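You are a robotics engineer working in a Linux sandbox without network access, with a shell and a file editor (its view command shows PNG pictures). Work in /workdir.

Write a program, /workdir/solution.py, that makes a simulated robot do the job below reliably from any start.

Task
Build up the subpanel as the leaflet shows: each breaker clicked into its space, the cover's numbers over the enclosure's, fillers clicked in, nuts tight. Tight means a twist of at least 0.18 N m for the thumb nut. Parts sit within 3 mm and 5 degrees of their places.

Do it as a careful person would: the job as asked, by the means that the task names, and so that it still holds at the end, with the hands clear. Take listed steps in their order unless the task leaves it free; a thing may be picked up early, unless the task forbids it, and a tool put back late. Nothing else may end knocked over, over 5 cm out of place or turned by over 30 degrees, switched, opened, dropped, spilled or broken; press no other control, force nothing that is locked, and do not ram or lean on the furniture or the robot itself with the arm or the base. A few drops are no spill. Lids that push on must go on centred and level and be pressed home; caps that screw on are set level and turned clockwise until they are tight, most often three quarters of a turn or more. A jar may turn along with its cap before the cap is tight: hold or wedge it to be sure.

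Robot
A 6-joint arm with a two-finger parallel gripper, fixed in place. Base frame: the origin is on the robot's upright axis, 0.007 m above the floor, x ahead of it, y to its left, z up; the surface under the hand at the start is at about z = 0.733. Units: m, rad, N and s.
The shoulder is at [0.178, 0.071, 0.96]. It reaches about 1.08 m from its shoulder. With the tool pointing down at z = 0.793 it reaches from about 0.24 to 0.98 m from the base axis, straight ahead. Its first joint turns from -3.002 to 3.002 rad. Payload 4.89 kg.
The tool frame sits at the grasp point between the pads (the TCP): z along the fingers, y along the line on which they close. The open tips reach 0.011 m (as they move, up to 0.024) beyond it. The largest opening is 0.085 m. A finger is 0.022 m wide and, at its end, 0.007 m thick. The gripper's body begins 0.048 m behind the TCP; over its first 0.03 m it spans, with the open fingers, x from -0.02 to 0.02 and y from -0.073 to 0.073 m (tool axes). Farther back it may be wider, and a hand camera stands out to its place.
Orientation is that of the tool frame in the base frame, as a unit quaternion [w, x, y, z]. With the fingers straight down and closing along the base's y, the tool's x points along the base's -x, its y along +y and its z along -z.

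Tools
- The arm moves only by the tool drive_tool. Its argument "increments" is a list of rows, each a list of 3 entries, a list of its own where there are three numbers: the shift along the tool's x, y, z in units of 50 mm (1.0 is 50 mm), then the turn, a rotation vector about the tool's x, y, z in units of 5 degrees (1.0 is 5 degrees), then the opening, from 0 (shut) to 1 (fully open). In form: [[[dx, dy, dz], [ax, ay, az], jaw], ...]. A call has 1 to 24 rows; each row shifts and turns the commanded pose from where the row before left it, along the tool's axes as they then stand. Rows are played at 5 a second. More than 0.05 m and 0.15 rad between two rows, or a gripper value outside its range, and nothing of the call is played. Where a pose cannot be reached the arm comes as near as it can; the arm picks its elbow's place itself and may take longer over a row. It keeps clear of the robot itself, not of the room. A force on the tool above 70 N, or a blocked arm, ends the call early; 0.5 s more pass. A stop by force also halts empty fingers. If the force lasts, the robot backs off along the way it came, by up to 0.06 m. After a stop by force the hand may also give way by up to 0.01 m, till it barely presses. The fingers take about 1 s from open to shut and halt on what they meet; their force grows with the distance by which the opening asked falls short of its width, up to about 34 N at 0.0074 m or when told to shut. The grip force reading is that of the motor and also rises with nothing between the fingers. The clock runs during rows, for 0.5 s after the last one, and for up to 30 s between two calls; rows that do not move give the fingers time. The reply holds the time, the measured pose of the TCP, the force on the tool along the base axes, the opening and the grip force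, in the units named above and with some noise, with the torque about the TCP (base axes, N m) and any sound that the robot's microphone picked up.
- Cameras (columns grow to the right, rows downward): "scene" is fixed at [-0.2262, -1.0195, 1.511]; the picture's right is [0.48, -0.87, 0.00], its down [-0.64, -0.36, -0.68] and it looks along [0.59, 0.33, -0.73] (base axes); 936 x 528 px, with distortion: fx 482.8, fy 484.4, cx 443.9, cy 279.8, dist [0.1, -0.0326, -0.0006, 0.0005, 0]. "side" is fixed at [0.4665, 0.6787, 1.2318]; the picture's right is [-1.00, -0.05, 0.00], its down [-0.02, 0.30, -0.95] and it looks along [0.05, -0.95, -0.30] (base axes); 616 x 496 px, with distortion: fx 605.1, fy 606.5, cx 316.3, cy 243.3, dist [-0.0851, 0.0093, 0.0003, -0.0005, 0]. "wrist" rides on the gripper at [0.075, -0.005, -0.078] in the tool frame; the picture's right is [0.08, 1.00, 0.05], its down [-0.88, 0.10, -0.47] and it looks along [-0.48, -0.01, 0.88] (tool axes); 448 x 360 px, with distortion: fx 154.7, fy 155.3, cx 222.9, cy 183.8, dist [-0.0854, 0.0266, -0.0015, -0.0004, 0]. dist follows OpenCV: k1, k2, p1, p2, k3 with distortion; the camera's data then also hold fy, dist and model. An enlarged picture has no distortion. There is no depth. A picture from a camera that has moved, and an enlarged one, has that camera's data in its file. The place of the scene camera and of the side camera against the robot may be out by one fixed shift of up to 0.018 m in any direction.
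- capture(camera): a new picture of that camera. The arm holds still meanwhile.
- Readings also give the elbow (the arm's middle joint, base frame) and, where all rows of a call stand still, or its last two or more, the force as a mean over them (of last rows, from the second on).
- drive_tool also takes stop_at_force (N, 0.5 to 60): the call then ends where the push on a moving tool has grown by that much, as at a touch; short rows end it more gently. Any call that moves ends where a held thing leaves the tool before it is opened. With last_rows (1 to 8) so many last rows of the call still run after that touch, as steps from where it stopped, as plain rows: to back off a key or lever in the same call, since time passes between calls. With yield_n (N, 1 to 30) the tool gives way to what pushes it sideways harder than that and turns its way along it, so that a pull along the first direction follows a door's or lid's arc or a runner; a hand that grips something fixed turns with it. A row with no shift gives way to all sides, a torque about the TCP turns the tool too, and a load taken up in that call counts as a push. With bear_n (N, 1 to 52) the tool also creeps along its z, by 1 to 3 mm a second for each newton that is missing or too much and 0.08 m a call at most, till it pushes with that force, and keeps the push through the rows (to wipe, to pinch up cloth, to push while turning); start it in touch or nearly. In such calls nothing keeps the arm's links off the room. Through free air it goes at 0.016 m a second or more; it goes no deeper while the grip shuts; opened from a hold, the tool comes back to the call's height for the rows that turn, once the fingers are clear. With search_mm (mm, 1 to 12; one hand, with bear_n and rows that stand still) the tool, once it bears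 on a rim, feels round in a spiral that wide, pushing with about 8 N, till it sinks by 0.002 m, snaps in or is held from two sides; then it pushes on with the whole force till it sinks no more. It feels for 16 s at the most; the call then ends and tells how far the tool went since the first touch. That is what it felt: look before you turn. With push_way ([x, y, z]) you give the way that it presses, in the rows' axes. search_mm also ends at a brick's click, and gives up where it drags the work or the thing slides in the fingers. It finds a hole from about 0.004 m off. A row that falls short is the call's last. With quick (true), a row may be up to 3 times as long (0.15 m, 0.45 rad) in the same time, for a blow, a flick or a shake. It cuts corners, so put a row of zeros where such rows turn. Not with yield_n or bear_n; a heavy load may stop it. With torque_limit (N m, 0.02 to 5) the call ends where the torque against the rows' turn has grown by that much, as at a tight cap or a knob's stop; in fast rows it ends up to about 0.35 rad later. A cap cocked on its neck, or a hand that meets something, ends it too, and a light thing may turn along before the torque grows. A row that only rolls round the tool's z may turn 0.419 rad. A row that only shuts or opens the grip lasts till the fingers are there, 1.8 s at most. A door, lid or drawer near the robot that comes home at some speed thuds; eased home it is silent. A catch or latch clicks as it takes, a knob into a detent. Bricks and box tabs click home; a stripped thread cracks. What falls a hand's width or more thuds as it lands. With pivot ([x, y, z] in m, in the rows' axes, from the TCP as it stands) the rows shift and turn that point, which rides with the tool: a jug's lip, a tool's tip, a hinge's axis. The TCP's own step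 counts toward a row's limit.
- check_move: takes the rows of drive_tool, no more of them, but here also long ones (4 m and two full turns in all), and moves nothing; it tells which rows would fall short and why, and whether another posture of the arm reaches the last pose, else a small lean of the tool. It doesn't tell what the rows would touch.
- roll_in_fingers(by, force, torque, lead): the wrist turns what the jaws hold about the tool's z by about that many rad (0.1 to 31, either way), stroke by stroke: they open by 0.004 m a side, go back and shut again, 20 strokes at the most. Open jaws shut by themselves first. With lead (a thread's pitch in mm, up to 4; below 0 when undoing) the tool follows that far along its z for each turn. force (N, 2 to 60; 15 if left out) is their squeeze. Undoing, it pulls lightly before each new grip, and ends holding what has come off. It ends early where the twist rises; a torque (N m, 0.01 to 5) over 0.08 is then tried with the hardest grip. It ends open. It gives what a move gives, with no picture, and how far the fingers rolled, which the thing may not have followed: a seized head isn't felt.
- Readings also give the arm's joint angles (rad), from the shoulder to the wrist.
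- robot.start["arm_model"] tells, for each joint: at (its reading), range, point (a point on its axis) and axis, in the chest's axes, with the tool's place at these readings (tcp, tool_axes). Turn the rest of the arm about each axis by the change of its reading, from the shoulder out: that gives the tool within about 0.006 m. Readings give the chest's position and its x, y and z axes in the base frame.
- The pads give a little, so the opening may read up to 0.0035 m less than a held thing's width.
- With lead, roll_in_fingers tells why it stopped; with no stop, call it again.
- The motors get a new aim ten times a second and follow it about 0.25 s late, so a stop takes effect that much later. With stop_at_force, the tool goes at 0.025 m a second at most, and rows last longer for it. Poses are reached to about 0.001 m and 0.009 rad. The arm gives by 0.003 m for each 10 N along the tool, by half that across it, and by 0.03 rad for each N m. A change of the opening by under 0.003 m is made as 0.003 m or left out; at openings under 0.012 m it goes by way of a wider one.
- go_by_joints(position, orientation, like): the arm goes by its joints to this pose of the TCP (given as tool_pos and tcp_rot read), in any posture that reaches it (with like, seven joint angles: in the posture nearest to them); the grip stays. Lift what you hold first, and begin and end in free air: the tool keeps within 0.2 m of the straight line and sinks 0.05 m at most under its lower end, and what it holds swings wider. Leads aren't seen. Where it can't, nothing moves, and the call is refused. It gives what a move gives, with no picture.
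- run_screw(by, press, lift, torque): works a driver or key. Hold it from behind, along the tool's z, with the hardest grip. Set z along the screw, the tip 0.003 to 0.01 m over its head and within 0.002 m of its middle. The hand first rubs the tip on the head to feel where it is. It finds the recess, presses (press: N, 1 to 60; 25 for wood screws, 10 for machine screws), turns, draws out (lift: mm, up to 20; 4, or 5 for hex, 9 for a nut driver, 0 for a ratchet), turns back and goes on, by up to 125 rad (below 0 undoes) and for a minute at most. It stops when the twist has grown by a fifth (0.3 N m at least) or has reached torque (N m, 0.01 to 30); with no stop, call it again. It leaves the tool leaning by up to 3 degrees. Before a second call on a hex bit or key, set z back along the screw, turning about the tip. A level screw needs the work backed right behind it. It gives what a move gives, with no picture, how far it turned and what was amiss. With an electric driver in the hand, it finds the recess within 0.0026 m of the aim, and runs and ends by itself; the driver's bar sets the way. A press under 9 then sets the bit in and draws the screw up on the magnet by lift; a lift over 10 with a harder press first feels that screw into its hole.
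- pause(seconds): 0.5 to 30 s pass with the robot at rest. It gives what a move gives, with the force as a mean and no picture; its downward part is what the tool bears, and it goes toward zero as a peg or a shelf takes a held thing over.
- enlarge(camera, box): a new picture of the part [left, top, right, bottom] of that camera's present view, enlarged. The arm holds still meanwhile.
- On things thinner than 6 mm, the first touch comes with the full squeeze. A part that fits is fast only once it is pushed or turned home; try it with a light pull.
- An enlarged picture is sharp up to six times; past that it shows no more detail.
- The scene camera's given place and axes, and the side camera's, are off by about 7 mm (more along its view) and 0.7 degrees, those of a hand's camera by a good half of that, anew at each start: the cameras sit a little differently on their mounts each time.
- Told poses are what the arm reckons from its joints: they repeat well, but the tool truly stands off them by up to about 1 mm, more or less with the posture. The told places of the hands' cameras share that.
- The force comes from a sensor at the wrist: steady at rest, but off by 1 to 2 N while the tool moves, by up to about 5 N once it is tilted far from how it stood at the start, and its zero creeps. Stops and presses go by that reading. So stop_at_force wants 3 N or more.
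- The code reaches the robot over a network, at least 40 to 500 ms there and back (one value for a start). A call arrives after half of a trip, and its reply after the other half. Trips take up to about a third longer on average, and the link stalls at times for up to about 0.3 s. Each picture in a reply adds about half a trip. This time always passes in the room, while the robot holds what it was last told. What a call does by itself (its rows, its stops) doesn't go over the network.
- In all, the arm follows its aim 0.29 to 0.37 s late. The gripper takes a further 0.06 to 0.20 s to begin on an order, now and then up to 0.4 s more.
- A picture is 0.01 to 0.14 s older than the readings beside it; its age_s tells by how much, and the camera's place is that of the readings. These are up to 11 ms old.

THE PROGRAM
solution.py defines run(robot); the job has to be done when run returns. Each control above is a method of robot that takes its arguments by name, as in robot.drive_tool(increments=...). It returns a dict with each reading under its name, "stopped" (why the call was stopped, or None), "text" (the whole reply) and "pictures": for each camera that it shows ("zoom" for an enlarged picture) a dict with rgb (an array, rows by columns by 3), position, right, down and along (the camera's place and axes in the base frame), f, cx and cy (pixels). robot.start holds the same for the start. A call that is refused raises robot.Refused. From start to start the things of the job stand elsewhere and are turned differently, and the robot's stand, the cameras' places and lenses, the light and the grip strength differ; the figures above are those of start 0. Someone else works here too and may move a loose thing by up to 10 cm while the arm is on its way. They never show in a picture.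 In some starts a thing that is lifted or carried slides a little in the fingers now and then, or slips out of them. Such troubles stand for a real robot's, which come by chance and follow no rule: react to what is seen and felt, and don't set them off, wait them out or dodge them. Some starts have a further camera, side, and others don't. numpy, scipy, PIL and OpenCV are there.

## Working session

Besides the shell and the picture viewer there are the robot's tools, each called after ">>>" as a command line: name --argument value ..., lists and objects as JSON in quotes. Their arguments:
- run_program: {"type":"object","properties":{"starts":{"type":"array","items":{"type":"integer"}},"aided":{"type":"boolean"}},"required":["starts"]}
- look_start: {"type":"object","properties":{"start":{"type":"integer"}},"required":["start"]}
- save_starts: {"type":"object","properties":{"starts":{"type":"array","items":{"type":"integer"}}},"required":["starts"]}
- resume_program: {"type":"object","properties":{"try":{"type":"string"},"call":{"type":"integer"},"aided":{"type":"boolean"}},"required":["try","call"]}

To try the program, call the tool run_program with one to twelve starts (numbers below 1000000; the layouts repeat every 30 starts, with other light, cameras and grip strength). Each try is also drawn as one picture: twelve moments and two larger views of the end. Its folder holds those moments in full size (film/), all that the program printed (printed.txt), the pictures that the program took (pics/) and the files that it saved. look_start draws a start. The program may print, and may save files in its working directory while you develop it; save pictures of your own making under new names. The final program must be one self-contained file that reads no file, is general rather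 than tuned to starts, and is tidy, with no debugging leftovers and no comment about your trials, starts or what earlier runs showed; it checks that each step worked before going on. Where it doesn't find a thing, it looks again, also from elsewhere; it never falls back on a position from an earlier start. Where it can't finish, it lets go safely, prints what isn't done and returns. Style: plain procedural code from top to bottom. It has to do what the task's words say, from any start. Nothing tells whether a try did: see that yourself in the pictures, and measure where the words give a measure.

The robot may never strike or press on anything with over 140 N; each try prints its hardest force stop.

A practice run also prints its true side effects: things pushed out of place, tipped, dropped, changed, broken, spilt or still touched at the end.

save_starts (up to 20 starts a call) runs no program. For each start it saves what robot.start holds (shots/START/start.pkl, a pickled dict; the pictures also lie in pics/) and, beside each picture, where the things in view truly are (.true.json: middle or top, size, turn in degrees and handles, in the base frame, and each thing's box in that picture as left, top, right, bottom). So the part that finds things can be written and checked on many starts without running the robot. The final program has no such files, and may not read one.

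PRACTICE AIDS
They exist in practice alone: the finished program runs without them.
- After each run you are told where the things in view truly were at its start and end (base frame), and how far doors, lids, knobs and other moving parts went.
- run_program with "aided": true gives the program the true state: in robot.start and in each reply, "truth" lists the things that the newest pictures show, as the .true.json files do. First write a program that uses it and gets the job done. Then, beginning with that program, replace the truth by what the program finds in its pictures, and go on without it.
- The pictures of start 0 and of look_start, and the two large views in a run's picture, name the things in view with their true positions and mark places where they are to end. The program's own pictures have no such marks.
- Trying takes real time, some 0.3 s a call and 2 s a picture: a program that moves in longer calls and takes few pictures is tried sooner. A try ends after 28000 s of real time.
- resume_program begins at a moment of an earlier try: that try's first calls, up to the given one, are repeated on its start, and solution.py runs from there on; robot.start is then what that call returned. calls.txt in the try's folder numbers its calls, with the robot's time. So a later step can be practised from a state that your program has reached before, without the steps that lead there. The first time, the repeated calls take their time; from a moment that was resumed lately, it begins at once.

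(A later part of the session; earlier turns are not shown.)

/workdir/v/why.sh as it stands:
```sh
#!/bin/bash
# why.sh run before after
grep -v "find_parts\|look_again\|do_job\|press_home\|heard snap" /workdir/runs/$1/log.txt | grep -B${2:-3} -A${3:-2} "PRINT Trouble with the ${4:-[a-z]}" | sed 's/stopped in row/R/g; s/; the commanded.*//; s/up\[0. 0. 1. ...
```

```bash
cd /workdir && cat src/52_scene.py src/60_plan.py src/65_handle.py
```

```text
def read_leaflet(cell, variant):
    """What goes into each space, from the leaflet's drawing from above: a list of kinds and their places (mm)."""
    drawing = the(cell, "leaflet")["pose"] @ shift(np.array(PLAN) * MM) @ np.diag([PLAN_SCALE * MM] * 3 + [1])
    facing = heading(-drawing[:3, 2])
    place = drawing[:3, 3] - (0.12 + 0.04 * (variant % 3)) * level(facing) + 0.24 * Z
    travel(cell, within_reach(cell["arm"], hand_pose(place, facing)))
    view = look(cell, apply(drawing, corners([box(290, 160, 0)])))
    xs, ys = np.meshgrid(np.arange(-290, 291, 2), np.arange(-150, 151, 2))
    template, found = np.pad(np.zeros((81, 181), np.float32), 6, constant_values=1), []
    for size in np.arange(0.85, 1.15, 0.015):
        flat = sample(view["colours"], project(view, apply(drawing, size * np.dstack([xs, ys, 0 * xs]))))
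        _, score, _, (left, top) = cv2.minMaxLoc(cv2.matchTemplate(flat.min(2), template, cv2.TM_CCOEFF_NORMED))
        found.append((score, tint_of(flat[top + 6:top + 87, left + 6:left + 187])))
    score, plate = max(found, key=lambda entry: entry[0])

    def drawn_at(x, y):
        column, line = round(90 + x / 2), round(40 + y / 2)
        light, first, second = np.median(plate[line - 4:line + 5, column - 4:column + 5], (0, 1)) - np.median(plate, (0, 1))
        if np.hypot(first, second) < 0.27:
            return "filler" if light > 0.15 else None
        return min(HUES, key=lambda name: abs(wrap(np.arctan2(second, first) - HUES[name] * DEG)))

    row = [drawn_at(space_x(index), 8) for index in range(SPACES)]
    aligned = score > 0.5 and all(drawn_at(x, y) in ("red", "yellow") for x, y in STUDS)
    plan, index = [], 0
    while index < SPACES:
        kind, poles = row[index], POLES.get(row[index], 1)
        if not (aligned and kind) or row[index:index + poles] != [kind] * poles:
            raise RuntimeError("the leaflet could not be read")
        plan.append((kind, space_x(index + (poles - 1) / 2)))
        index += poles
    return plan


def list_jobs(plan, unit):
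    """The steps in their order; each part has a seat in the frame of what it goes onto."""
    steps = ([(kind, "enclosure", (x, 0, PAN)) for kind, x in plan if kind in POLES] + [("cover", "enclosure", (0, 0, RIM))]
             + [(kind, "cover", (x, 0, SHEET - PLUG)) for kind, x in plan if kind == "filler"]
             + [("nut", "enclosure", (x, y, RIM + SHEET)) for x, y in STUDS])
    return [dict(kind=kind, onto=onto, seat=shift(np.array(place) * unit)) for kind, onto, place in steps]


def take_stock(cell, variant):
    """Calibrate the camera, read the leaflet and find all the parts."""
    cell["things"] = [dict(kind="camera", pose=camera_pose(picture))
                      for name, picture in cell["robot"].start["pictures"].items() if name != "wrist"]
    first_look(cell, variant)
    enclosure, far = the(cell, "enclosure"), survey_table(cell, variant)
    for kind in ("cover", "leaflet"):
        find_large(cell, far[-6:], kind, enclosure["pose"][:3, 3])
    near = circle_round(cell, apply(enclosure["pose"], corners([box(0.2, 0.1, (0.05, 0.07))])))
    calibrate(cell, near, far)
    cell["wood"] = np.median(tints_at([screened(view, solids_of(cell, cell["things"])) for view in far],
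                                      grid(enclosure["pose"][:3, 3], 0.26, 0.01)), axis=0)
    flanges = [(168 * side, y, RIM) for side in SIDES for y in range(-40, 41, 5)]
    cell["grey"] = np.median(tints_at(far, apply(enclosure["pose"], np.array(flanges) * cell["unit"])), axis=0)
    for view in near + far:
        sort_tints(view, cell["wood"], cell["grey"])
    enclosure["pose"], certainty = right_way_round(cell, near, "stabs", enclosure["pose"])
    if certainty < 0.08:
        raise RuntimeError("it is not clear which way round the enclosure lies")
    leaflet = the(cell, "leaflet")
    foot = shift([*leaflet["pose"][:2, 3], cell["table"] + 3.5 * MM])
    leaflet["pose"] = foot @ turn(heading(leaflet["pose"][:3, 0]) * Z) @ turn(EASEL * X)
    relocate(cell, far, "leaflet", np.arange(0.9, 1.11, 0.015))
    cell["jobs"] = list_jobs(read_leaflet(cell, variant), cell["unit"])
    find_parts(cell, far, [job["kind"] for job in cell["jobs"] if job["kind"] in SMALL])
    feet = np.vstack([apply(pose, corners(boxes)) for pose, boxes in solids_of(cell, cell["things"])])
    cell["ground"] = cv2.convexHull(feet[feet[:, 2] < cell["table"] + 5 * MM, :2].astype(np.float32))


# ---------------------------------------------------------------- measuring from close by

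def fit_on_level(views, shape, pose, reach):
    """A pose after fitting the outline by level moves within reach (mm), and the share of the outline that was seen."""
    spreads = np.array([1, 1, 1 / abs(shape["boxes"]).max()]) * reach * MM
    numbers, share = fit_edges(lambda step: [(view, shape, slid(pose, step)) for view in views], spreads,
                               np.geomspace(reach, 0.8, 4 + int(reach / 4)))
    return slid(pose, numbers), share


def locate(cell, thing, extra):
    """The pose of a loose part in a picture taken with so much room round it, and whether its outline fits well."""
    kind, known = thing["kind"], thing["pose"]
    outer = bounds(cell["shapes"][kind]["boxes"], extra)
    views = [screened(look(cell, apply(known, outer)), solids_of(cell, others(cell, thing)))]
    if kind in SMALL:
        poses = likely_poses(cell, views, kind, cell["table"])
        away = norm(poses[:, :2, :3] @ outer.mean(0) + poses[:, :2, 3] - apply(known, outer.mean(0))[:2], axis=1)
        matches = stance_matches(cell, views, kind, poses[away < 0.04 + extra])
    else:
        matches = [best_match(cell, views, kind, known[None])]
    found = []
    for start in [known] + [pose for pose, _ in matches]:
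        pose, share = fit_on_level(views, cell["shapes"][kind], start, 9)
        score = likeness(views, cell["marks"][kind], pose[None])[0]
        found.append((share * score * odds(kind, pose), share, score, pose))
    _, share, score, pose = max(found, key=lambda entry: entry[0])
    return right_way_round(cell, views, "toggle", pose)[0] if kind in POLES else pose, share > 0.58 and score > 0.45


def measure_part(cell, thing):
    """Measure a loose part from where the hand is, with a wider picture in between if it isn't where expected."""
    for extra in (0.018, 0.1, 0.018):
        thing["pose"], certain = locate(cell, thing, extra)
        if certain and extra < 0.1:
            return
    raise RuntimeError("it is not where it was seen before")


def move_thing(cell, thing, pose):
    """Note a thing's new pose; the parts of the panel move together."""
    change = pose @ inv(thing["pose"])
    for other in cell["things"]:
        if other is thing or (other.get("fitted") and thing.get("fitted")):
            other["pose"] = change @ other["pose"]


def measure_panel(cell, views, kind, reaches):
    """Update the place of the whole panel from the outline of the enclosure or of the fitted cover."""
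    thing = the(cell, kind)
    views = [screened(view, solids_of(cell, others(cell, thing))) for view in views]
    pose, share = max((fit_on_level(views, cell["shapes"][kind], thing["pose"], reach) for reach in reaches),
                      key=lambda fit: fit[1])
    if share < 0.45:
        raise RuntimeError(f"the {kind} is not where it was seen before")
    move_thing(cell, thing, pose)


def hover_over(cell, place, facings):
    """Bring the camera over a place, looking down, with the hand at one of these headings."""
    room, hand = obstacles(cell, cell["things"]), hand_balls(cell, cell["gap"])
    facings = sorted(facings, key=lambda angle: level(angle) @ cell["aim"][:3, 0])
    tools = [within_reach(cell["arm"], hand_pose(place + height * Z + 0.04 * level(facing), facing, -22 * DEG))
             for height in (0.2, 0.27, 0.34) for facing in facings]
    travel(cell, next((tool for tool in tools if is_free(cell, room, [tool], hand)), tools[-1]))


def check_panel(cell):
    """Measure the place of the whole panel from above its middle."""
    pose = the(cell, "enclosure")["pose"]
    hover_over(cell, pose[:3, 3], heading(pose[:3, 1]) + np.array([0, np.pi]))
    view = look(cell, apply(pose, bounds(cell["shapes"]["enclosure"]["boxes"], 0.015)))
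    measure_panel(cell, [view], "cover" if the(cell, "cover").get("fitted") else "enclosure", (5, 16))


def measure_held(cell, view):
    """Measure how the part lies in the fingers; a small part's tilt counts only where it is plain to see."""
    held, tool = cell["held"], cell["tool"]
    shape, pads = cell["shapes"][held["kind"]], shift((tip_reach(cell["reading"]["finger_gap"]) - 6 * MM) * Z)

    def in_hand(step):
        return pads @ nudge(step) @ inv(pads) @ held["in hand"]

    straight, tilted = (fit_edges(lambda step: [(view, shape, tool @ in_hand(step))], (2 * MM, 0.3 * MM, MM, *turns),
                                  (6, 4, 2.5, 1.5, 0.8)) for turns in ((0, 0, 0.01), (0.01, 0.04, 0.01)))
    numbers, share = tilted if held["kind"] == "cover" or tilted[1] > straight[1] + 0.15 else straight
    if share < 0.4:
        raise RuntimeError("it has slipped in the fingers")
    held["in hand"] = in_hand(numbers)


# ---------------------------------------------------------------- choosing grips and resting places

def seat_of(cell, job):
    return the(cell, job["onto"])["pose"] @ job["seat"]


def opening(grip):
    return min(grip["width"] + 0.016, OPEN)


def backed_off(cell, tool):
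    """The pose from which the fingers go straight in to a grip."""
    return tool @ shift(-np.clip((cell["table"] + HOVER + 0.02 - tool[2, 3]) / -tool[2, 2], 0.06, 0.1) * Z)


def comes_from_above(pose, grip):
    axes = (pose @ grip["spin"] @ grip["pose"])[2, :3]
    return axes[2] < -0.48 and abs(axes[1]) < 0.65


def can_grip(cell, room, pose, grip):
    """Whether the fingers can go in to a part with this grip, close, and lift it."""
    tool = pose @ grip["spin"] @ grip["pose"]
    if not comes_from_above(pose, grip) or spare_reach(cell["arm"], shift(0.03 * Z) @ tool) < 3 * MM:
        return False
    return (is_free(cell, room, np.linspace(tool, backed_off(cell, tool), 4), hand_balls(cell, opening(grip)))
            and is_free(cell, room, [tool], hand_balls(cell, grip["width"] + 2.1 * MARGIN)))


def seating(cell, job, grip):
    """The part's pose in its seat, of those that look alike, that the hand can best give it with this grip."""
    room, seat = obstacles(cell, cell["things"]), seat_of(cell, job)
    spins = [other for other in cell["grips"][job["kind"]] if grip["final"] and np.array_equal(other["pose"], grip["pose"])]
    spins.sort(key=lambda other: abs(posture_of(cell["arm"], seat @ other["spin"] @ other["pose"])[5]))
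    return next((other["spin"] for other in spins if can_grip(cell, room, seat, other)), None)


def on_ground(cell, points, inset):
    return all(cv2.pointPolygonTest(cell["ground"], (float(x), float(y)), True) > inset for x, y in points[:, :2])


def resting_place(cell, thing, grips, finals):
    """A grip, and a pose on the table in which the part is nearer to being fitted than it is now."""
    kind, pose, room = thing["kind"], thing["pose"], obstacles(cell, others(cell, thing))
    boxes, all_stances = cell["shapes"][kind]["boxes"], cell["stances"][kind]
    middle = np.r_[apply(pose, bounds(boxes).mean(0))[:2], cell["table"]]
    radius = norm(np.ptp(bounds(boxes), axis=0)) / 2
    spots = [spot for spot in grid(middle, 0.5, 0.03) if on_ground(cell, spot[None], 0.03)
             and norm((spot - cell["arm"]["base"])[:2]) < 0.87 and clearance(room, np.r_[spot + 0.01 * Z, radius][None]) > 0]
    for stance in all_stances:
        if stance[2, 2] < pose[2, 2] - 0.9:
            break
        onward = [grip for grip in cell["grips"][kind] if comes_from_above(stance, grip)
                  and any(better[2, 2] > stance[2, 2] + 0.01 and comes_from_above(better, grip) for better in all_stances)]
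        usable = [grip for grip in grips if comes_from_above(stance, grip)]
        usable.sort(key=lambda grip: round(max((p @ grip["spin"] @ grip["pose"])[2, 2] for p in (pose, stance)), 2))
        for spot, grip in itertools.product(spots[:5] + spots[5:125:5], usable[:6]):
            for target in sorted(spread_out([spot], np.arange(0, 360, 30) * DEG, [stance]), key=lambda p: norm(turn_between(pose, p))):
                if can_grip(cell, room, target, grip) and any(can_grip(cell, room, target, after) for after in onward or finals):
                    return grip, target
    return None


def sliding_place(cell, thing, grips, is_good):
    """A grip, and the nearest good pose to which the cover, alone or with the whole panel, can be slid."""
    pose, boxes = thing["pose"], cell["shapes"]["cover"]["boxes"]
    still = [other for other in others(cell, thing) if not (other.get("fitted") and thing.get("fitted"))]
    room, steps = obstacles(cell, still), itertools.product(grid(0 * Z, 0.2, 0.015), np.array([0, 10, -10, 20, -20]) * DEG)
    steps = sorted((np.r_[way[:2], angle] for way, angle in steps), key=lambda step: norm(step * [1, 1, 0.2]))
    for barriers in (still, [other for other in still if other["kind"] not in SMALL]):
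        barrier = obstacles(cell, barriers)
        for step in steps:
            target = slid(pose, step)
            if not (on_ground(cell, target[None, :3, 3], 0.06) and is_good(target)):
                continue
            swept = [lattice(boxes, slid(pose, share * step)) * [1, 1, 0, 0] + [0, 0, cell["table"] + 5 * MM, 0]
                     for share in np.linspace(1, 0, 6, endpoint=False)]
            if all(clearance(barrier, balls) > MARGIN for balls in swept):
                for grip in grips:
                    if can_grip(cell, room, target, grip):
                        return grip, target
    return None


def possible_grips(cell, thing):
    room = obstacles(cell, cell["things"], thing)
    return [grip for grip in cell["grips"][thing["kind"]] if can_grip(cell, room, thing["pose"], grip)]


def plan_move(cell, thing, job):
    """A grip for the part, and the pose to move it to first, or None if that grip takes it to its seat."""
    grips = possible_grips(cell, thing)
    finals = [grip for grip in cell["grips"][thing["kind"]] if grip["final"] and seating(cell, job, grip) is not None]
    direct = [grip for grip in grips if any(grip is final for final in finals)]
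    if direct:
        tools = [thing["pose"] @ grip["spin"] @ grip["pose"] for grip in direct]
        rolls = [posture_of(cell["arm"], tool)[5] - posture_of(cell["arm"], cell["aim"])[5] for tool in tools]
        return direct[np.argmin([1000 * tool[2, 2] + abs(roll) for tool, roll in zip(tools, rolls)])], None
    if thing["kind"] != "cover":
        return resting_place(cell, thing, grips, finals)
    room = obstacles(cell, others(cell, thing))
    outward = shift(0.01 * level(bearing_of(cell, thing["pose"][:3, 3])))
    return sliding_place(cell, thing, grips, lambda pose: any(can_grip(cell, room, outward @ pose, grip) for grip in finals))


# ---------------------------------------------------------------- taking and putting down

def is_holding(cell, grip):
    return -5 * MM < cell["reading"]["finger_gap"] - grip["width"] < 2.5 * MM and cell["reading"]["finger_gap"] > 1.5 * MM


def close_on(cell, thing, grip):
    """Go in to a part from the backed-off pose, and close the fingers on it."""
    tool = thing["pose"] @ grip["spin"] @ grip["pose"]
    if not drive(cell, [tool], step=0.004, stop_at_force=7)["stopped"]:
        settle(cell, tool)
    elif norm(tool[:3, 3] - cell["tool"][:3, 3]) > 8 * MM:
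        raise RuntimeError("the fingers met something on their way to it")
    set_gap(cell, 0)
    if not is_holding(cell, grip):
        raise RuntimeError("the fingers missed it")


def pick_up(cell, thing, grip):
    close_on(cell, thing, grip)
    cell["things"] = others(cell, thing)
    cell["held"] = {"kind": thing["kind"], "grip": grip, "in hand": inv(grip["pose"]), "from": thing.get("from", thing["pose"])}
    cell["sought"] = None
    if drive(cell, [shift(0.03 * Z) @ cell["aim"]], step=0.012)["stopped"] or not is_holding(cell, grip):
        raise RuntimeError("it slipped out of the fingers")


def let_go(cell):
    """Open the fingers a little and draw them back."""
    cell["held"] = None
    set_gap(cell, cell["reading"]["finger_gap"] + 0.016)
    drive(cell, [cell["aim"] @ shift(-0.03 * Z)], step=0.01)
    drive(cell, [within_reach(cell["arm"], cell["aim"] @ shift(-0.03 * Z))])


def touch_down(cell, tool, force):
    """Lower the hand gently toward a pose until it pushes with this force; return how far above the pose that was."""
    for height, step in ((0.02, 0.004), (-(2 + 0.5 * force) * MM, 0.0015)):
        if cell["aim"][2, 3] > tool[2, 3] + height + MM:
            if drive(cell, [shift(height * Z) @ tool], step=step, stop_at_force=force)["stopped"]:
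                break
    if not is_holding(cell, cell["held"]["grip"]):
        raise RuntimeError("it slipped out of the fingers")
    return cell["tool"][2, 3] - tool[2, 3]


def put_down(cell, pose):
    """Set the held part on the table, and return it as a known thing."""
    held = cell["held"]
    tool = pose @ held["grip"]["spin"] @ held["grip"]["pose"]
    travel(cell, shift(0.03 * Z) @ tool)
    touch_down(cell, tool, 5)
    let_go(cell)
    cell["things"].append(dict(kind=held["kind"], pose=pose))
    return cell["things"][-1]


def slide(cell, thing, grip, pose):
    """Slide the cover by a handle, with the whole panel if it is fitted."""
    close_on(cell, thing, grip)
    change = pose @ inv(thing["pose"])
    stopped = drive(cell, [change @ cell["aim"]], step=0.005, swing=0.03, stop_at_force=45)["stopped"]
    drive(cell, [cell["tool"]])
    let_go(cell)
    if stopped:
        raise RuntimeError("it would not slide")
    move_thing(cell, thing, pose)


def hover_for(cell, thing, grip):
    """Bring the open hand before a part; return whether it had to go far for that."""
    goal, before = backed_off(cell, thing["pose"] @ grip["spin"] @ grip["pose"]), cell["aim"]
    cell["gap"] = opening(grip)
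    travel(cell, goal)
    return norm(goal[:3, 3] - before[:3, 3]) > 0.025 or norm(turn_between(before, goal)) > 0.35


def approach(cell, job):
    """Go to the handiest part for a job and measure it; return it with its grip and the pose to move it to first."""
    choice = [thing for thing in cell["things"] if thing["kind"] == job["kind"] and not thing.get("fitted")]
    if not choice:
        raise RuntimeError("it was not found")
    choice.sort(key=lambda thing: norm(thing["pose"][:3, 3] - cell["aim"][:3, 3]) - thing["pose"][2, 2])
    thing, plan = next(((thing, plan) for thing in choice for plan in [plan_move(cell, thing, job)] if plan), (choice[0], None))
    cell["sought"] = thing
    if plan:
        hover_for(cell, thing, plan[0])
    else:
        place = thing["pose"][:3, 3]
        hover_over(cell, place, bearing_of(cell, place) + np.array([-90, 90]) * DEG)
    for _ in range(3):
        measure_part(cell, thing)
        plan = plan_move(cell, thing, job)
        if not plan:
            raise RuntimeError("no way to grip it was found")
        if not hover_for(cell, thing, plan[0]):
            break
    return thing, *plan


def fetch(cell, job):
    """Get a part for a job into the hand, after standing it up or moving it into reach where that is needed."""
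    for _ in range(6):
        thing, grip, target = approach(cell, job)
        if target is None:
            return pick_up(cell, thing, grip)
        if thing["kind"] == "cover":
            slide(cell, thing, grip, target)
        else:
            pick_up(cell, thing, grip)
            put_down(cell, target)
    raise RuntimeError("it would not stay upright")
```

```bash
cd /workdir && cat src/70_fit.py src/80_rescue.py src/90_run.py dev/trace.py dev/drop.py v/core.py v/ed.py
```

```text
# ---------------------------------------------------------------- fitting

TIGHT = 0.34            # N m, with a good margin over the twist that is asked


def bring_over_seat(cell, job):
    """Carry the held part over its seat, measure both, and return the tool's pose with the part home."""
    held, kind = cell["held"], job["kind"]
    spin, seat, boxes = seating(cell, job, held["grip"]), seat_of(cell, job), cell["shapes"][kind]["boxes"]
    rise = max(cell["table"] + HOVER - seat[2, 3], 0.03)
    travel(cell, within_reach(cell["arm"], shift(rise * Z) @ seat @ spin @ held["grip"]["pose"]))
    points = apply(cell["tool"] @ held["in hand"], bounds(boxes, 0.015))
    views = [look(cell, points if kind in POLES else np.vstack([points, apply(seat, bounds(boxes))]))]
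    measure_held(cell, views[0])
    if kind != "cover":
        views.append(look(cell, apply(seat, corners([box(0.2, 0.12, 0)]))))
        views = [screened(view, [(cell["tool"] @ held["in hand"], boxes)]) for view in views]
        measure_panel(cell, views, job["onto"], [4])
    if kind not in POLES or norm(seat_of(cell, job)[:3, 3] - seat[:3, 3]) > 2 * MM:
        seat = seat_of(cell, job)
    return seat @ spin @ inv(held["in hand"])


def press_home(cell, limit):
    """Press down in small steps until the part clicks, then ease off."""
    for _ in range(14):
        if cell["clicked"] or cell["reading"]["contact_force"][2] > limit:
            break
        drive(cell, [shift(-3 * MM * Z) @ cell["aim"]])
    drive(cell, [shift((cell["tool"][2, 3] - cell["aim"][2, 3]) * Z) @ cell["aim"]], step=0.005)
    return cell["clicked"]


def set_in(cell, job, home):
    """Lower the held part into its seat, feeling round for it where it lands on a rim."""
    kind, axes = job["kind"], seat_of(cell, job)[:3, :3]
    clear, entered, force = {"cover": (22, 7, 7), "filler": (10, 3.3, 5), "nut": (20, 11, 5)}.get(kind, (17, 7, 12))
    aside = 3 * MM * axes[:, 0] * (kind in POLES or kind == "filler")
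    drive(cell, [within_reach(cell["arm"], shift(aside + (cell["aim"][2, 3] - home[2, 3]) * Z) @ home)])
    if drive(cell, [shift(aside + clear * MM * Z) @ home], step=0.004, stop_at_force=6)["stopped"]:
        raise RuntimeError("it met something above its seat")
    cell["clicked"] = False
    for offset in grid(0 * Z, 2.7 * MM, 1.3 * MM):
        tool = shift(axes @ offset + aside / 6) @ home
        settle(cell, shift(clear * MM * Z) @ tool)
        if touch_down(cell, tool, force) < entered * MM:
            if kind in ("cover", "nut") or press_home(cell, 58):
                return tool
        drive(cell, [shift(clear * MM * Z) @ tool], step=0.006)
    raise RuntimeError("it would not go into its seat")


def free_rolls(cell, home):
    """The longest run of wrist angles through which the hand can turn about a stud."""
    room, hand, now = obstacles(cell, [the(cell, "leaflet")]), hand_balls(cell, 0.04) + [0, 0, 0, 0.002], posture_of(cell["arm"], home)[5]
    runs = itertools.groupby(np.linspace(-2.8, 2.8, 29), lambda roll: is_free(cell, room, [home @ turn((roll - now) * Z)], hand))
    return np.array(max((list(run) for free, run in runs if free), key=len)) - now


def stroke(cell, start, rolls, idle):
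    """Turn the gripped nut through the rolls, in short steps once it resists; return the angle and the twist reached."""
    angle, twist, wary = rolls[0], 0.0, 2
    while twist < TIGHT and angle < rolls[-1] - 0.15:
        angles = [angle + 0.05] if wary else np.arange(angle, rolls[-1], 0.12)[1:25]
        poses = [start @ nudge([0, 0, (a - rolls[0]) * LEAD, 0, 0, a]) for a in angles]
        reply = drive(cell, poses) if wary else drive(cell, poses, torque_limit=0.2)
        twist = reply["ft_torque"][2] - idle["ft_torque"][2]
        angle = max(angle, rolls[0] + reply["joint angles"][6] - idle["joint angles"][6]) if reply["stopped"] else angles[-1]
        wary = 4 if reply["stopped"] or twist > 0.12 else max(wary - 1, 0)
    return angle - rolls[0], twist


def tighten(cell, home):
    """Run the nut down its stud stroke by stroke, until it is tight."""
    rolls, grip, turned, twist = free_rolls(cell, home), cell["held"]["grip"], 0.0, 0.0
    while twist < TIGHT and turned < 60:
        set_gap(cell, opening(grip))
        start = shift((MM + max(4 * MM - turned * LEAD, 0)) * Z) @ home
        drive(cell, swing_path(cell["arm"], cell["aim"], start @ turn(rolls[0] * Z)))
        idle = cell["reading"]
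        set_gap(cell, 0)
        if not is_holding(cell, grip):
            raise RuntimeError("it fell off its stud")
        push = np.subtract(cell["reading"]["contact_force"], idle["contact_force"]) * [1, 1, 0]
        home, start = (shift(np.clip(push * 0.12, -1.5, 1.5) * MM) @ pose for pose in (home, start))
        angle, twist = stroke(cell, start, rolls, idle)
        turned += angle
    if twist < TIGHT or turned < 15:
        set_gap(cell, opening(grip))
        raise RuntimeError("it would not run down and tighten")


def pull_into_reach(cell):
    """Slide the panel toward the robot until the hand can stand upright over every free stud."""
    cover, grip = the(cell, "cover"), cell["grips"]["nut"][0]
    seats = [inv(cover["pose"]) @ seat_of(cell, job) for job in cell["jobs"]]

    def is_good(pose):
        places = [apply(pose @ seat, grip["pose"][:3, 3]) + 0.03 * Z for seat in seats]
        return all(spare_reach(cell["arm"], hand_pose(place, bearing_of(cell, place))) > 0.015 for place in places)

    plan = sliding_place(cell, cover, possible_grips(cell, cover), is_good)
    if not plan:
        raise RuntimeError("its stud is out of reach")
    hover_for(cell, cover, plan[0])
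    slide(cell, cover, *plan)
    check_panel(cell)


def do_job(cell, job):
    kind = job["kind"]
    if kind == "nut" and seating(cell, job, cell["grips"]["nut"][0]) is None:
        pull_into_reach(cell)
    fetch(cell, job)
    home = set_in(cell, job, bring_over_seat(cell, job))
    if kind == "nut":
        tighten(cell, home)
    let_go(cell)
    cell["things"].append(dict(kind=kind, pose=seat_of(cell, job), fitted=True))
    cell["jobs"].pop(0)
    check_panel(cell)


# ---------------------------------------------------------------- after a mishap

def raise_hand(cell):
    rise = max(cell["table"] + 0.18 - cell["aim"][2, 3], 0)
    drive(cell, [within_reach(cell["arm"], shift(share * rise * Z) @ cell["aim"]) for share in (0.5, 1)], step=0.01)


def empty_hand(cell):
    """Put back what the hand holds, or note where it was lost, and raise the hand."""
    held = cell["held"]
    if held and is_holding(cell, held["grip"]):
        try:
            raise_hand(cell)
            put_down(cell, held["from"])
        except RuntimeError as trouble:
            print(f"Trouble putting the {held['kind']} back: {trouble}")
    if cell["held"]:
        pose = cell["tool"] @ held["in hand"]
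        cell["sought"] = {**held, "pose": shift((cell["table"] + 0.02 - pose[2, 3]) * Z) @ pose}
    let_go(cell)
    raise_hand(cell)


def find_fallen(cell, thing):
    """The pose of a part that may lie any way up, on or against other things, near where it was last."""
    kind, pose, known = thing["kind"], thing["pose"], others(cell, thing)
    shape, marks, dice = cell["shapes"][kind], cell["marks"].get("fallen " + kind, cell["marks"][kind]), np.random.default_rng(0)
    pivot, tumble = tinted_middle(marks), 0.2 if kind == "cover" else 2.0
    alike = [other for other in known if other["kind"] in (kind, "leaflet") or {kind, other["kind"]} == {"yellow", "nut"}]
    alike += [{**other, "kind": "label"} for other in known if (kind, other["kind"]) == ("filler", "cover")]
    pose = shift((cell["table"] + 0.04 - apply(pose, pivot)[2]) * Z) @ pose
    for extra, spread, count in ((0.12, 0.06, 30000), (0.03, 0.004, 700)):
        views = [screened(screened(view, solids_of(cell, known)), solids_of(cell, alike), 0.03)
                 for view in circle_round(cell, apply(pose, bounds(shape["boxes"], extra)))]
        starts = jolted(pose, dice.normal(size=(count, 7)) * [spread, spread, spread / 2, *[tumble] * 3, 0], pivot)
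        pose, score = search(views, marks, starts, [0.005] * 3 + [tumble / 6] * 3 + [0], pivot)
        if score < 0.4:
            return None
    return pose


def rescue(cell, thing):
    """Look all round a part that was lost or missed, and put it on the table if it lies on anything else."""
    kind, pose = thing["kind"], find_fallen(cell, thing)
    cell["things"] = others(cell, thing) + [thing]
    if pose is None:
        thing["pose"] = thing.get("from", thing["pose"])
        return
    stance = max(cell["stances"][kind], key=lambda stance: stance[2, :3] @ pose[2, :3])
    points = bounds(cell["shapes"][kind]["boxes"])
    if abs(apply(pose, points) - apply(stance, points) - cell["table"])[:, 2].max() < 6 * MM:
        thing["pose"] = shift([*pose[:2, 3], cell["table"]]) @ turn(heading(pose[:3, 0]) * Z) if kind == "cover" else pose
        return
    thing["pose"] = pose
    grips = sorted(possible_grips(cell, thing), key=lambda grip: (pose @ grip["spin"] @ grip["pose"])[2, 2])
    finals = [grip for grip in cell["grips"][kind] if grip["final"]]
    plan = grips and ((grips[0], thing["from"]) if kind == "cover" else resting_place(cell, thing, grips, finals))
    if not plan:
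        raise RuntimeError("it has fallen where it can't be gripped")
    grip, thing["from"] = plan
    hover_for(cell, thing, grip)
    pick_up(cell, thing, grip)
    put_down(cell, thing["from"])


def look_again(cell, variant):
    """Find all things anew, since any of them may have been moved."""
    if cell["sought"]:
        rescue(cell, cell["sought"])
    cell["sought"], views = None, survey_table(cell, variant)
    cell["things"] = [thing for thing in cell["things"] if thing.get("fitted") or thing["kind"] not in SMALL]
    for kind in ("leaflet", "cover", "enclosure")[:2 if the(cell, "cover").get("fitted") else 3]:
        relocate(cell, views, kind)
    check_panel(cell)
    find_parts(cell, views, [job["kind"] for job in cell["jobs"] if job["kind"] in SMALL])


# ---------------------------------------------------------------- the job

def set_up(robot):
    """All that the program knows, in one dictionary."""
    cell = dict(robot=robot, arm=measure_arm(robot.start), correction=np.eye(4), gap=OPEN, table=0.74,
                things=[], jobs=None, held=None, sought=None, clicked=False)
    take_reading(cell, robot.start)
    cell["aim"] = cell["tool"]
    cell["mount"] = inv(cell["tool"]) @ camera_pose(robot.start["pictures"]["wrist"])
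    set_size(cell, MM)
    return cell


def run(robot):
    cell, failures = set_up(robot), 0
    while cell["jobs"] != [] and failures < 4:
        try:
            if cell["jobs"] is None:
                take_stock(cell, failures)
            else:
                if failures:
                    look_again(cell, failures - 1)
                do_job(cell, cell["jobs"][0])
            failures = 0
        except (RuntimeError, robot.Refused) as trouble:
            failures += 1
            print(f"Trouble with the {cell['jobs'][0]['kind'] if cell['jobs'] else 'survey'}: {trouble}")
            empty_hand(cell)
    print("Not done:", [job["kind"] for job in cell["jobs"] or []])


# ---- development tracing
import pickle,builtins,sys,traceback,time as _t
np.set_printoptions(precision=1,suppress=True,linewidth=200)
LOG=[];CELL={};FRAMES=[]
def log(*a):
    c=CELL.get('c')
    with open('log.txt','a') as f: builtins.print('%5.0f'%(c['reading']['time_s'] if c else 0),*a,file=f)
def print(*a): log('PRINT',*a);a[0].startswith('Trouble') or builtins.print(*[str(x)[:110] for x in a])
def snap(cell): return {k:([dict(t) for t in v] if k=='things' else dict(v) if k in('held','sought') and v else list(v) if k=='jobs' and v else v) for k,v in cell.items() if k not in('robot','shapes','marks','grips','stances','reading')}
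_mv=make_view
def make_view(cell,picture):
    f=sys._getframe(2);tag=f.f_code.co_name
    if tag=='circle_round' and cell['jobs']: tag='fallen'
    p=dict(picture);p['rgb']=cv2.imencode('.png',p['rgb'])[1]
    LOG.append(dict(picture=p,gap=cell['reading']['finger_gap'],tag=tag,state=snap(cell),truth=CELL.get('truth')))
    v=_mv(cell,picture);v['n']=len(LOG)-1;return v
class Spy:
    def __init__(s,r): s.r=r;s.n=0
    def __getattr__(s,k):
        a=getattr(s.r,k)
        if k in('start','Refused'): return a
        def call(**o):
            r=a(**o);s.n+=1
            if r.get('truth'): CELL['truth']=r['truth']
            if r.get('heard') or (r.get('stopped') and not('stop_at_force' in o or 'torque_limit' in o)): log('  call',s.n,'heard',r.get('heard'),'stopped',r.get('stopped'))
            if 'tool_pos' in r:
                with open('moves.txt','a') as f: builtins.print(s.n,'%.0f'%r['time_s'],sys._getframe(2).f_code.co_name,np.array(r['tool_pos'])*1e3,'F',np.array(r['contact_force']),'T',np.array(r['ft_torque'])*100,'gap %.1f'%(r['finger_gap']*1e3),(r['stopped'] or '')[:40],r.get('heard') or '',file=f)
            return r
        return call
_su=set_up
def set_up(robot):
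    CELL['c']=_su(robot);return CELL['c']
def P(p): return '%s h%.1f up%s'%(p[:3,3]*1e3,heading(p[:3,1])/DEG-90,p[2,:3]) if p is not None else None
def D(a,b): return '%s %s'%((inv(a)@b)[:3,3]*1e3,turn_between(a,b)/DEG)
def G(g): return 'w%.0f z%s'%(g['width']*1e3,g['pose'][:3,2])
SHOW=dict(
 find_large=lambda l:(l['kind'],'%.2f'%l['score']),
 calibrate=lambda l:('%.2f'%l['share'],l['numbers'][:3]*1e3,'unit %.4f table %.4f'%(l['cell']['unit']*1e3,l['cell']['table']),P(l['enclosure']['pose'])),
 read_leaflet=lambda l:('%.2f'%l['score'],''.join(k[0] for k in l['row'])),
 find_parts=lambda l:['%s%.2f'%(t['kind'][0],t['score']) for t in l['cell']['things'] if 'score' in t],
 find_fallen=lambda l:(l['kind'],'%.2f'%l['score'],P(inv(the(l['cell'],'enclosure')['pose'])@l['pose'])),
 locate=lambda l:(l['kind'],l['extra'],'sh %.2f sc %.2f'%(l['share'],l['score']),D(l['known'],l['pose'])),
 measure_panel=lambda l:(l['kind'],'sh %.2f'%l['share'],P(l['pose'])),
 measure_held=lambda l:('sh %.2f'%l['share'],l['numbers'][:3]*1e3,l['numbers'][3:]/DEG,'tilted %.2f'%l['tilted'][1],l['tilted'][0][3:]/DEG),
 close_on=lambda l:(l['thing']['kind'],P(l['thing']['pose']),G(l['grip']),'gap %.1f'%(l['cell']['reading']['finger_gap']*1e3)),
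 touch_down=lambda l:('%.1f'%((l['cell']['tool'][2,3]-l['tool'][2,3])*1e3),np.array(l['cell']['reading']['contact_force'])),
 press_home=lambda l:(l['cell']['clicked'],l['_']),
 put_down=lambda l:(P(l['pose']),),slide=lambda l:(P(l['pose']),),
 tighten=lambda l:('turned %.1f twist %.2f'%(l['turned'],l['twist']),),
 do_job=lambda l:(l['kind'],'left',len(l['cell']['jobs']),'=========='))
def _tracer(frame,event,arg):
    if frame.f_code.co_name not in SHOW: return None
    frame.f_trace_lines=False
    def local(fr,ev,a):
        if ev=='return':
            try: o=SHOW[fr.f_code.co_name](fr.f_locals)
            except Exception as e: o=('?',repr(e))
            log(fr.f_code.co_name,'v%d c%d'%(len(LOG)-1,CELL['c']['robot'].n),*o)
        return local
    return local
_run=run
def run(robot):
    sys.settrace(_tracer)
    try: _run(Spy(robot))
    except Exception: log(traceback.format_exc());builtins.print('CRASH',traceback.format_exc()[-150:])
    sys.settrace(None)
    pickle.dump(dict(log=LOG,start=dict(robot.start),end=snap(CELL['c'])),open('views.pkl','wb'))
KEYS=[(0.39, -0.3), (0.49, -0.34), (0.33, 0.37), (0.35, 0.25), (0.47, 0.27), (0.59, -0.22), (0.03, 0.49), (0.6, 0.2), (0.31, 0.56), (0.55, 0.12), (0.5, 0.25), (0.43, 0.26), (0.46, -0.33), (0.48, -0.06), (0.39, 0.36), (0.56, 0.06), (0.52, 0.14), (0.5, 0.31), (0.42, -0.3), (0.52, -0.28), (0.37, -0.51), (0.46, -0.26), (0.45, 0.21), (0.39, -0.27), (0.52, 0.11), (0.27, -0.47), (0.55, 0.12), (0.56, -0.02), (0.45, 0.04), (0.61, -0.1)]
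def layout(): return int(norm(np.array(KEYS)-CELL['c']['robot'].start['tool_pos'][:2],axis=1).argmin())

# ---- development: forced drops, then views of where the part fell
DICE=np.random.default_rng(int(_t.time()*1e3)%100000);DROPPED=[]
def want_drop(cell,goal):
    k=cell['held']['kind'];n=len(cell['jobs'])
    return layout() in WHERE and sys._getframe(2).f_code.co_name=='bring_over_seat' and n not in DROPPED and DICE.random()<DROP.get(k,DROP['b'])
_travel=travel
def travel(cell,goal):
    if not(cell['held'] and want_drop(cell,goal)): return _travel(cell,goal)
    DROPPED.append(len(cell['jobs']))
    way=(cell['aim'][:3,3]-goal[:3,3])*[1,1,0];way*=min(DICE.uniform(0,.25 if cell['held']['kind']=='cover' else .13)/norm(way),1)
    try: _travel(cell,within_reach(cell['arm'],slid(goal,[*way[:2],DICE.normal()*norm(way)*5])))
    except RuntimeError: return _travel(cell,goal)
    set_gap(cell,cell['reading']['finger_gap']+.012);log('FORCED DROP',cell['held']['kind'],(inv(the(cell,'enclosure')['pose'])@cell['tool'])[:2,3]*1e3)
    raise RuntimeError('forced drop')
DROP=dict(b=.35,cover=.6,filler=.6,nut=.5)
WHERE=(8,9,11,13,15,18)
import glob
exec(''.join(open(f).read() for f in sorted(glob.glob('/workdir/src/[0-9]*.py'))))
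import pickle
from util import mont,bgr
def mk(v):
    rgb=v['rgb']
    return dict(rgb=rgb,tone=cv2.GaussianBlur((rgb.astype(np.float32)/255)**.7,(0,0),.7),pose=make_pose(np.c_[v['right'],v['down'],v['along']],v['position']),f=v['f'],centre=np.array([v['cx'],v['cy']])-.5,screens=[])
def draw(view,items,sc=2,g=.6,im=None,col=(0,255,0)):
    if im is None: im=cv2.resize(bgr(view,g),None,fx=sc,fy=sc,interpolation=cv2.INTER_CUBIC)
    for shape,pose in items:
        eye=apply(inv(pose),view['pose'][:3,3])
        P=outline(shape,eye,max(norm(eye),.08)/view['f']*4)[0];P=apply(pose,P);P=P[in_sight(view,P)]
        for u in project(view,P): cv2.circle(im,tuple((((u+.5)*sc-.5)*16).astype(int)),12,col,-1,cv2.LINE_AA,4)
    return im
np.set_printoptions(precision=2,suppress=True,linewidth=200)
class R: pass
def tr(st,name): return [t for t in st if name in t['name']]
def tpose(t): return shift([*t['centre'][:2],t['foot_top_z'][0]])@turn(t['yaw']*DEG*Z)
def load(path):
    import truth,re
    d=pickle.load(open(path+'/views.pkl','rb'));r=R();r.start=d['start'];cell=set_up(r);views=[]
    for l in d['log']:
        cell['reading']={'finger_gap':l['gap']};v=make_view(cell,l['picture']);v['rgb']=l['picture']['rgb'];v['tag']=l['tag'];v['tool']=l['tool'];views.append(v)
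    return cell,views,truth.things(int(re.findall(r'start(\d+)',path)[0])%30)
RUNS=sorted(glob.glob('/workdir/runs/00[78]_*'))
PAL=np.array([[60,90,130],[0,0,0],[255,255,255],[90,90,90],[0,0,0],[0,0,255],[255,80,0],[0,255,255],[0,255,0]])
def tintim(v): return np.clip(np.tensordot(v['tints'],PAL,(0,0)),0,255).astype(np.uint8)
def true_refs(views,T):
    S=[v for v in views if v['tag']=='survey'];E=tpose(tr(T,'encl')[0]);z=E[2,3];u=tr(T,'encl')[0]['size'][0]/360
    def feat(P): return tint_of(np.vstack([sample(v['colours'],project(v,P)[None])[0][in_sight(v,P)] for v in S]))
    g=np.random.default_rng(0)
    C=np.array([t['centre'] for t in T]);P=C[g.integers(len(C),size=3000)]+g.normal(0,.06,(3000,3));P[:,2]=z
    return np.median(feat(P),0),np.median(feat(apply(E,np.array([[s*168,y,62] for s in SIDES for y in range(-40,40,5)])*u)),0)
def calibrated(p):
    r=pickle.load(open('/workdir/v/cal1.pkl','rb'))[p];cell,views,T=load(p);n=r['n']
    cell['correction']=nudge(n[:6]);cell['mount']=cell['mount']@cell['correction'];cell['unit']=norm(r['E'][:3,0])*MM;cell['table']=r['E'][2,3]
    cell['wood'],cell['grey']=true_refs(views,T)
    for v in views: v['pose']=v['told']@cell['correction'];sort_tints(v,cell['wood'],cell['grey'])
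    for k in 'EC': cell[k]=shift(r[k][:3,3])@turn(heading(r[k][:3,0])*Z)
    cell['shapes']=make_shapes(cell['unit']);cell['marks']=make_marks(cell['unit'])
    return cell,views,T
from scipy.optimize import least_squares
import functools
@functools.lru_cache(4)
def rec(run): return pickle.load(open(glob.glob('/workdir/runs/%s/views.pkl'%run)[0],'rb'))
@functools.lru_cache(8)
def sized(u):
    c={};set_size(c,u);return c
def at(run,n,state=None):
    """cell and view for picture n"""
    d=rec(run);l=d['log'][n];r=R();r.start=d['start']
    st=l['state'] if state is None else d['end'] if state=='end' else d['log'][state]['state']
    cell={**st,**sized(st['unit']),'robot':r,'reading':{'finger_gap':l['gap']},'tool':l['state']['tool']}
    cell['things']=[dict(t) for t in cell['things']]
    p=dict(l['picture']);p['rgb']=cv2.imdecode(p['rgb'],1);v=make_view(cell,p);v['rgb']=p['rgb'];v['tag']=l['tag'];v['truth']=l['truth'];v['n']=n
    return cell,v
def tags(run,tag): return [i for i,l in enumerate(rec(run)['log']) if l['tag']==tag]
def items(cell): return [(cell['shapes'][t['kind']],t['pose']) for t in cell['things'] if t['kind']!='camera']
def lab(im,s): cv2.putText(im,str(s),(3,14),0,.5,(0,255,255),1);return im
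import sys
def runs(pats): return [r.split('/')[-1] for a in pats for r in sorted(glob.glob('/workdir/runs/'+a)) if glob.glob(r+'/views.pkl')]
def spy(name,call):
    """locals of function name at return"""
    out={}
    def t(f,e,a):
        if f.f_code.co_name!=name:return
        f.f_trace_lines=False
        def loc(fr,ev,a):
            if ev=='return': out.update(fr.f_locals)
            return loc
        return loc
    sys.settrace(t)
    try: out['ret']=call()
    except RuntimeError as e: out['err']=str(e)
    finally: sys.settrace(None)
    return out
def target(cell,v):
    L=[t for t in cell['things'] if t['kind'] in cell['grips'] and not t.get('fitted')]
    return min(L,key=lambda t:norm(project(v,apply(t['pose'],bounds(cell['shapes'][t['kind']]['boxes']).mean(0)))-[224,180]))
def surveys(run):
    """(cell, views) for each table survey, with the state that followed it"""
    T=tags(run,'survey');N=len(rec(run)['log']);G=[list(g) for _,g in itertools.groupby(enumerate(T),lambda e:e[1]-e[0])]
    for g in G:
        g=[n for _,n in g]
        if len(g)<11: continue
        g=g[-11:];s=next((n for n in range(g[-1]+1,N) if rec(run)['log'][n]['tag'] not in('circle_enclosure','circle_round','read_leaflet')),'end')
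        V=[at(run,n,s) for n in g];yield V[0][0],[v for _,v in V]
def sub(f,a,b):
    s=open('/workdir/src/'+f).read();assert a in s,(f,a);open('/workdir/src/'+f,'w').write(s.replace(a,b))
def cut(f,a,b,new):
    s=open('/workdir/src/'+f).read();i=s.index(a);j=s.index(b,i) if b else len(s);open('/workdir/src/'+f,'w').write(s[:i]+new+s[j:])
def fn(name,new):
    import glob,re
    for f in glob.glob('/workdir/src/*.py'):
        s=open(f).read();m=re.search(r'^def %s\(.*?(?=\n\n\n|\n\Z)'%name,s,re.S|re.M)
        if m:
            open(f,'w').write(s[:m.start()]+new.strip('\n')+s[m.end():] if new else s[:m.start()-3]+s[m.end():]);return
    raise KeyError(name)
```

```bash
cd /workdir; for k in 10 12 14 16 17 19; do echo "== $k"; grep "Trouble" runs/018_start$k/log.txt | cut -c1-140; done; v/why.sh 018_start10 8 3 n | head -70
```

```text
== 10
  296 PRINT Trouble with the green: it would not go into its seat
 2080 PRINT Trouble with the nut: it fell off its stud
 2228 PRINT Trouble with the nut: it is not where it was seen before
 2313 PRINT Trouble with the nut: the fingers missed it
 2399 PRINT Trouble with the nut: the fingers missed it
== 12
   71 PRINT Trouble with the survey: the camera could not be calibrated on the enclosure
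  155 PRINT Trouble with the survey: the camera could not be calibrated on the enclosure
 1168 PRINT Trouble with the blue: it slipped out of the fingers
 1382 PRINT Trouble with the blue: the hand did not arrive (stopped in row 9: the held thing left the tool; the commanded pose is now the me
== 14
  123 PRINT Trouble with the green: the fingers missed it
== 16
== 17
  348 PRINT Trouble with the blue: the fingers missed it
  417 PRINT Trouble with the blue: the fingers missed it
  744 PRINT Trouble with the blue: it would not stay upright
 1161 PRINT Trouble with the blue: it would not stay upright
 1274 PRINT Trouble with the red: the fingers missed it
 1430 PRINT Trouble with the red: the fingers missed it
 1870 PRINT Trouble with the filler: it is not where it was seen before
== 19
  864 PRINT Trouble with the red: the hand did not arrive (None)
 2035 touch_down v123 c936 13.9 [-0.4 0.7 0.6]
 2042 touch_down v123 c941 14.0 [-0.2 0.3 0.4]
 2048 touch_down v123 c944 12.7 [1. 0.7 0.5]
 2055 touch_down v123 c949 14.1 [-0.3 0.4 0.8]
 2059 touch_down v123 c952 13.9 [0.1 0.2 0.3]
 2064 touch_down v123 c955 14.0 [-0.1 1. 0.7]
 2071 touch_down v123 c959 10.1 [-0.5 0.9 0.4]
 2080 tighten v123 c962 turned 0.0 twist 0.00
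 2080 !! nut: it fell off its stud
 2140 find_fallen v139 c999 nut 0.87 [148.6 -27.3 61.1] h-218.8 up[ 0.1 -0. 1. ]
 2151 close_on v139 c1003 nut [906.8 80.5 797.8] h-132.7 up[ 0.1 -0. 1. ] w24 z[ 0. 0. -1.] gap 23.6
 2160 touch_down v139 c1007 -3.5 [-0.3 0.8 0.2]
 2165 put_down v139 c1010 [907.3 140.8 736.7] h-90.0 
 2213 panel v151 c1036 cover sh 0.90 [869.7 -64.9 796.9] h85.2 
 2219 locate v152 c1038 nut 0.018 sh 0.68 sc 0.74 [0.6 2.7 0. ] [ 0. 0. -51.4]
 2228 locate v153 c1041 nut 0.018 sh 0.57 sc 0.85 [0.9 1.2 0. ] [ 0. 0. 85.8]
 2228 locate v154 c1042 nut 0.1 sh 1.00 sc 0.88 [-0.7 -0. 0. ] [0. 0. 0.3]
 2228 locate v155 c1043 nut 0.018 sh 0.57 sc 0.87 [0.7 0.1 0. ] [0. 0. 2.1]
 2228 !! nut: it is not where it was seen before
 2290 find_fallen v171 c1080 nut 0.89 [210.7 -18.6 19.7] h-211.2 up[-0.1 0.1 -1. ]
 2313 close_on v171 c1088 nut [906. 143.5 756.4] h-126.1 up[-0.1 0.1 -1. ] w24 z[0.7 0. 0.7] gap 0.0
 2313 !! nut: the fingers missed it
 2377 find_fallen v187 c1125 nut 0.89 [208.2 -22.4 19.1] h-204.6 up[-0.1 0.1 -1. ]
 2399 close_on v187 c1132 nut [909.6 140.6 755.8] h-119.5 up[-0.1 0.1 -1. ] w24 z[0.7 0. 0.7] gap 0.0
 2399 !! nut: the fingers missed it
 2407 PRINT Not done: ['nut', 'nut']
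```

```bash
cd /workdir && for k in 8 9 11 13 15 18; do echo "== $k"; grep "Trouble\|FORCED\|find_fallen\|do_job.*left" runs/018_start$k/log.txt | grep -v "forced drop" | awk '!($2=="do_job")' | sed 's/PRINT Trouble with the/!!/' | tr -s ' ' | cut -c1-110; done
```

```text
== 8
 398 !! blue: the fingers missed it
 451 find_fallen v60 c248 blue 0.89 [ 7.9 -191.7 12.5] h-229.9 up[-1. -0. 0.]
 579 !! blue: the fingers missed it
 630 find_fallen v94 c342 blue 0.90 [ -9.6 -193.4 15.1] h-78.4 up[ 1. 0. -0.1]
 734 !! blue: the fingers missed it
 784 find_fallen v127 c431 blue 0.90 [ -7.8 -188.8 16.6] h-77.9 up[ 1. 0.1 -0.1]
 922 !! blue: the hand did not arrive (None)
== 9
 151 FORCED DROP green [-100. -92.5]
 210 find_fallen v40 c108 green 0.80 [-112. -285.9 43.4] h-249.8 up[-0.9 -0.2 -0.2]
 228 !! green: the fingers missed it
 289 find_fallen v56 c152 green 0.79 [-108.5 -283.3 46.4] h-70.0 up[ 1. 0.1 -0.2]
 306 !! green: the fingers missed it
 366 find_fallen v72 c195 green 0.79 [-106.3 -281.4 45.9] h-66.3 up[ 1. 0.1 -0.2]
 381 !! green: the fingers missed it
== 11
 732 !! red: it slipped out of the fingers
 781 find_fallen v82 c435 red 0.55 [ 71.1 -52. 59.6] h-234.0 up[-0.9 0.3 -0.3]
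 792 !! red: the fingers missed it
 849 find_fallen v98 c477 red 0.65 [-69.2 59.1 19. ] h-87.4 up[-0.7 0.1 0.7]
 849 !! red: it has fallen where it can't be gripped
 904 find_fallen v114 c515 red 0.66 [-94. 73.1 65.8] h-255.2 up[1. 0. 0.]
 911 !! red: the fingers met something on their way to it
== 13
 249 FORCED DROP green [-188.3 6.7]
 309 find_fallen v46 c143 green 0.55 [-43.4 0.3 29. ] h-267.2 up[ 0.6 0.2 -0.8]
 309 !! green: it has fallen where it can't be gripped
 372 find_fallen v62 c181 green 0.55 [-52.7 -38.5 28.8] h-106.6 up[ 0.7 0.1 -0.7]
 372 !! green: it has fallen where it can't be gripped
 437 find_fallen v78 c218 green 0.55 [-30.9 -41.7 36.7] h-102.7 up[ 0.6 0.1 -0.8]
 453 !! green: the fingers missed it
== 15
 171 FORCED DROP green [-31.5 66.6]
 238 find_fallen v40 c110 green 0.84 [43. 10.4 50.3] h54.4 up[ 1. -0. -0.1]
 468 FORCED DROP red [ 9.1 72.2]
 534 find_fallen v75 c248 red 0.89 [128.9 31.5 60.7] h27.0 up[ 0.9 0. -0.5]
 787 !! red: it would not stay upright
 1740 FORCED DROP nut [-144.5 1.2]
 1803 find_fallen v176 c847 nut 0.89 [-196.1 102.4 25.3] h-239.4 up[-0. -0. -1.]
 1821 !! nut: the fingers missed it
 1893 find_fallen v192 c892 nut 0.88 [-196.6 102.1 24.4] h-221.3 up[ 0.1 -0. -1. ]
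 1907 !! nut: the fingers missed it
 1976 find_fallen v208 c935 nut 0.87 [-197.6 97.8 22.7] h-214.3 up[ 0. -0.3 -1. ]
 1992 !! nut: the fingers missed it
== 18
 540 FORCED DROP yellow [-93.4 -19.5]
 590 find_fallen v66 c338 yellow 0.85 [-106.5 -22.2 67. ] h-232.4 up[ 0.7 -0.5 0.6]
 602 !! yellow: the fingers missed it
 658 find_fallen v82 c381 yellow 0.85 [-101.6 -21.7 62.7] h-226.5 up[ 0.5 -0.6 0.6]
 960 FORCED DROP red [-27.5 50.1]
 1012 find_fallen v122 c593 red 0.80 [-73.8 35.5 61.2] h-140.9 up[ 0.9 0.3 -0.3]
 1012 !! red: it has fallen where it can't be gripped
 1065 find_fallen v138 c631 red 0.81 [-76.2 37.5 52.1] h-146.6 up[ 0.9 0.4 -0.2]
 1065 !! red: it has fallen where it can't be gripped
 1121 find_fallen v154 c669 red 0.81 [-74.4 34.6 49.7] h-143.6 up[ 0.9 0.4 -0.1]
 1121 !! red: it has fallen where it can't be gripped
```

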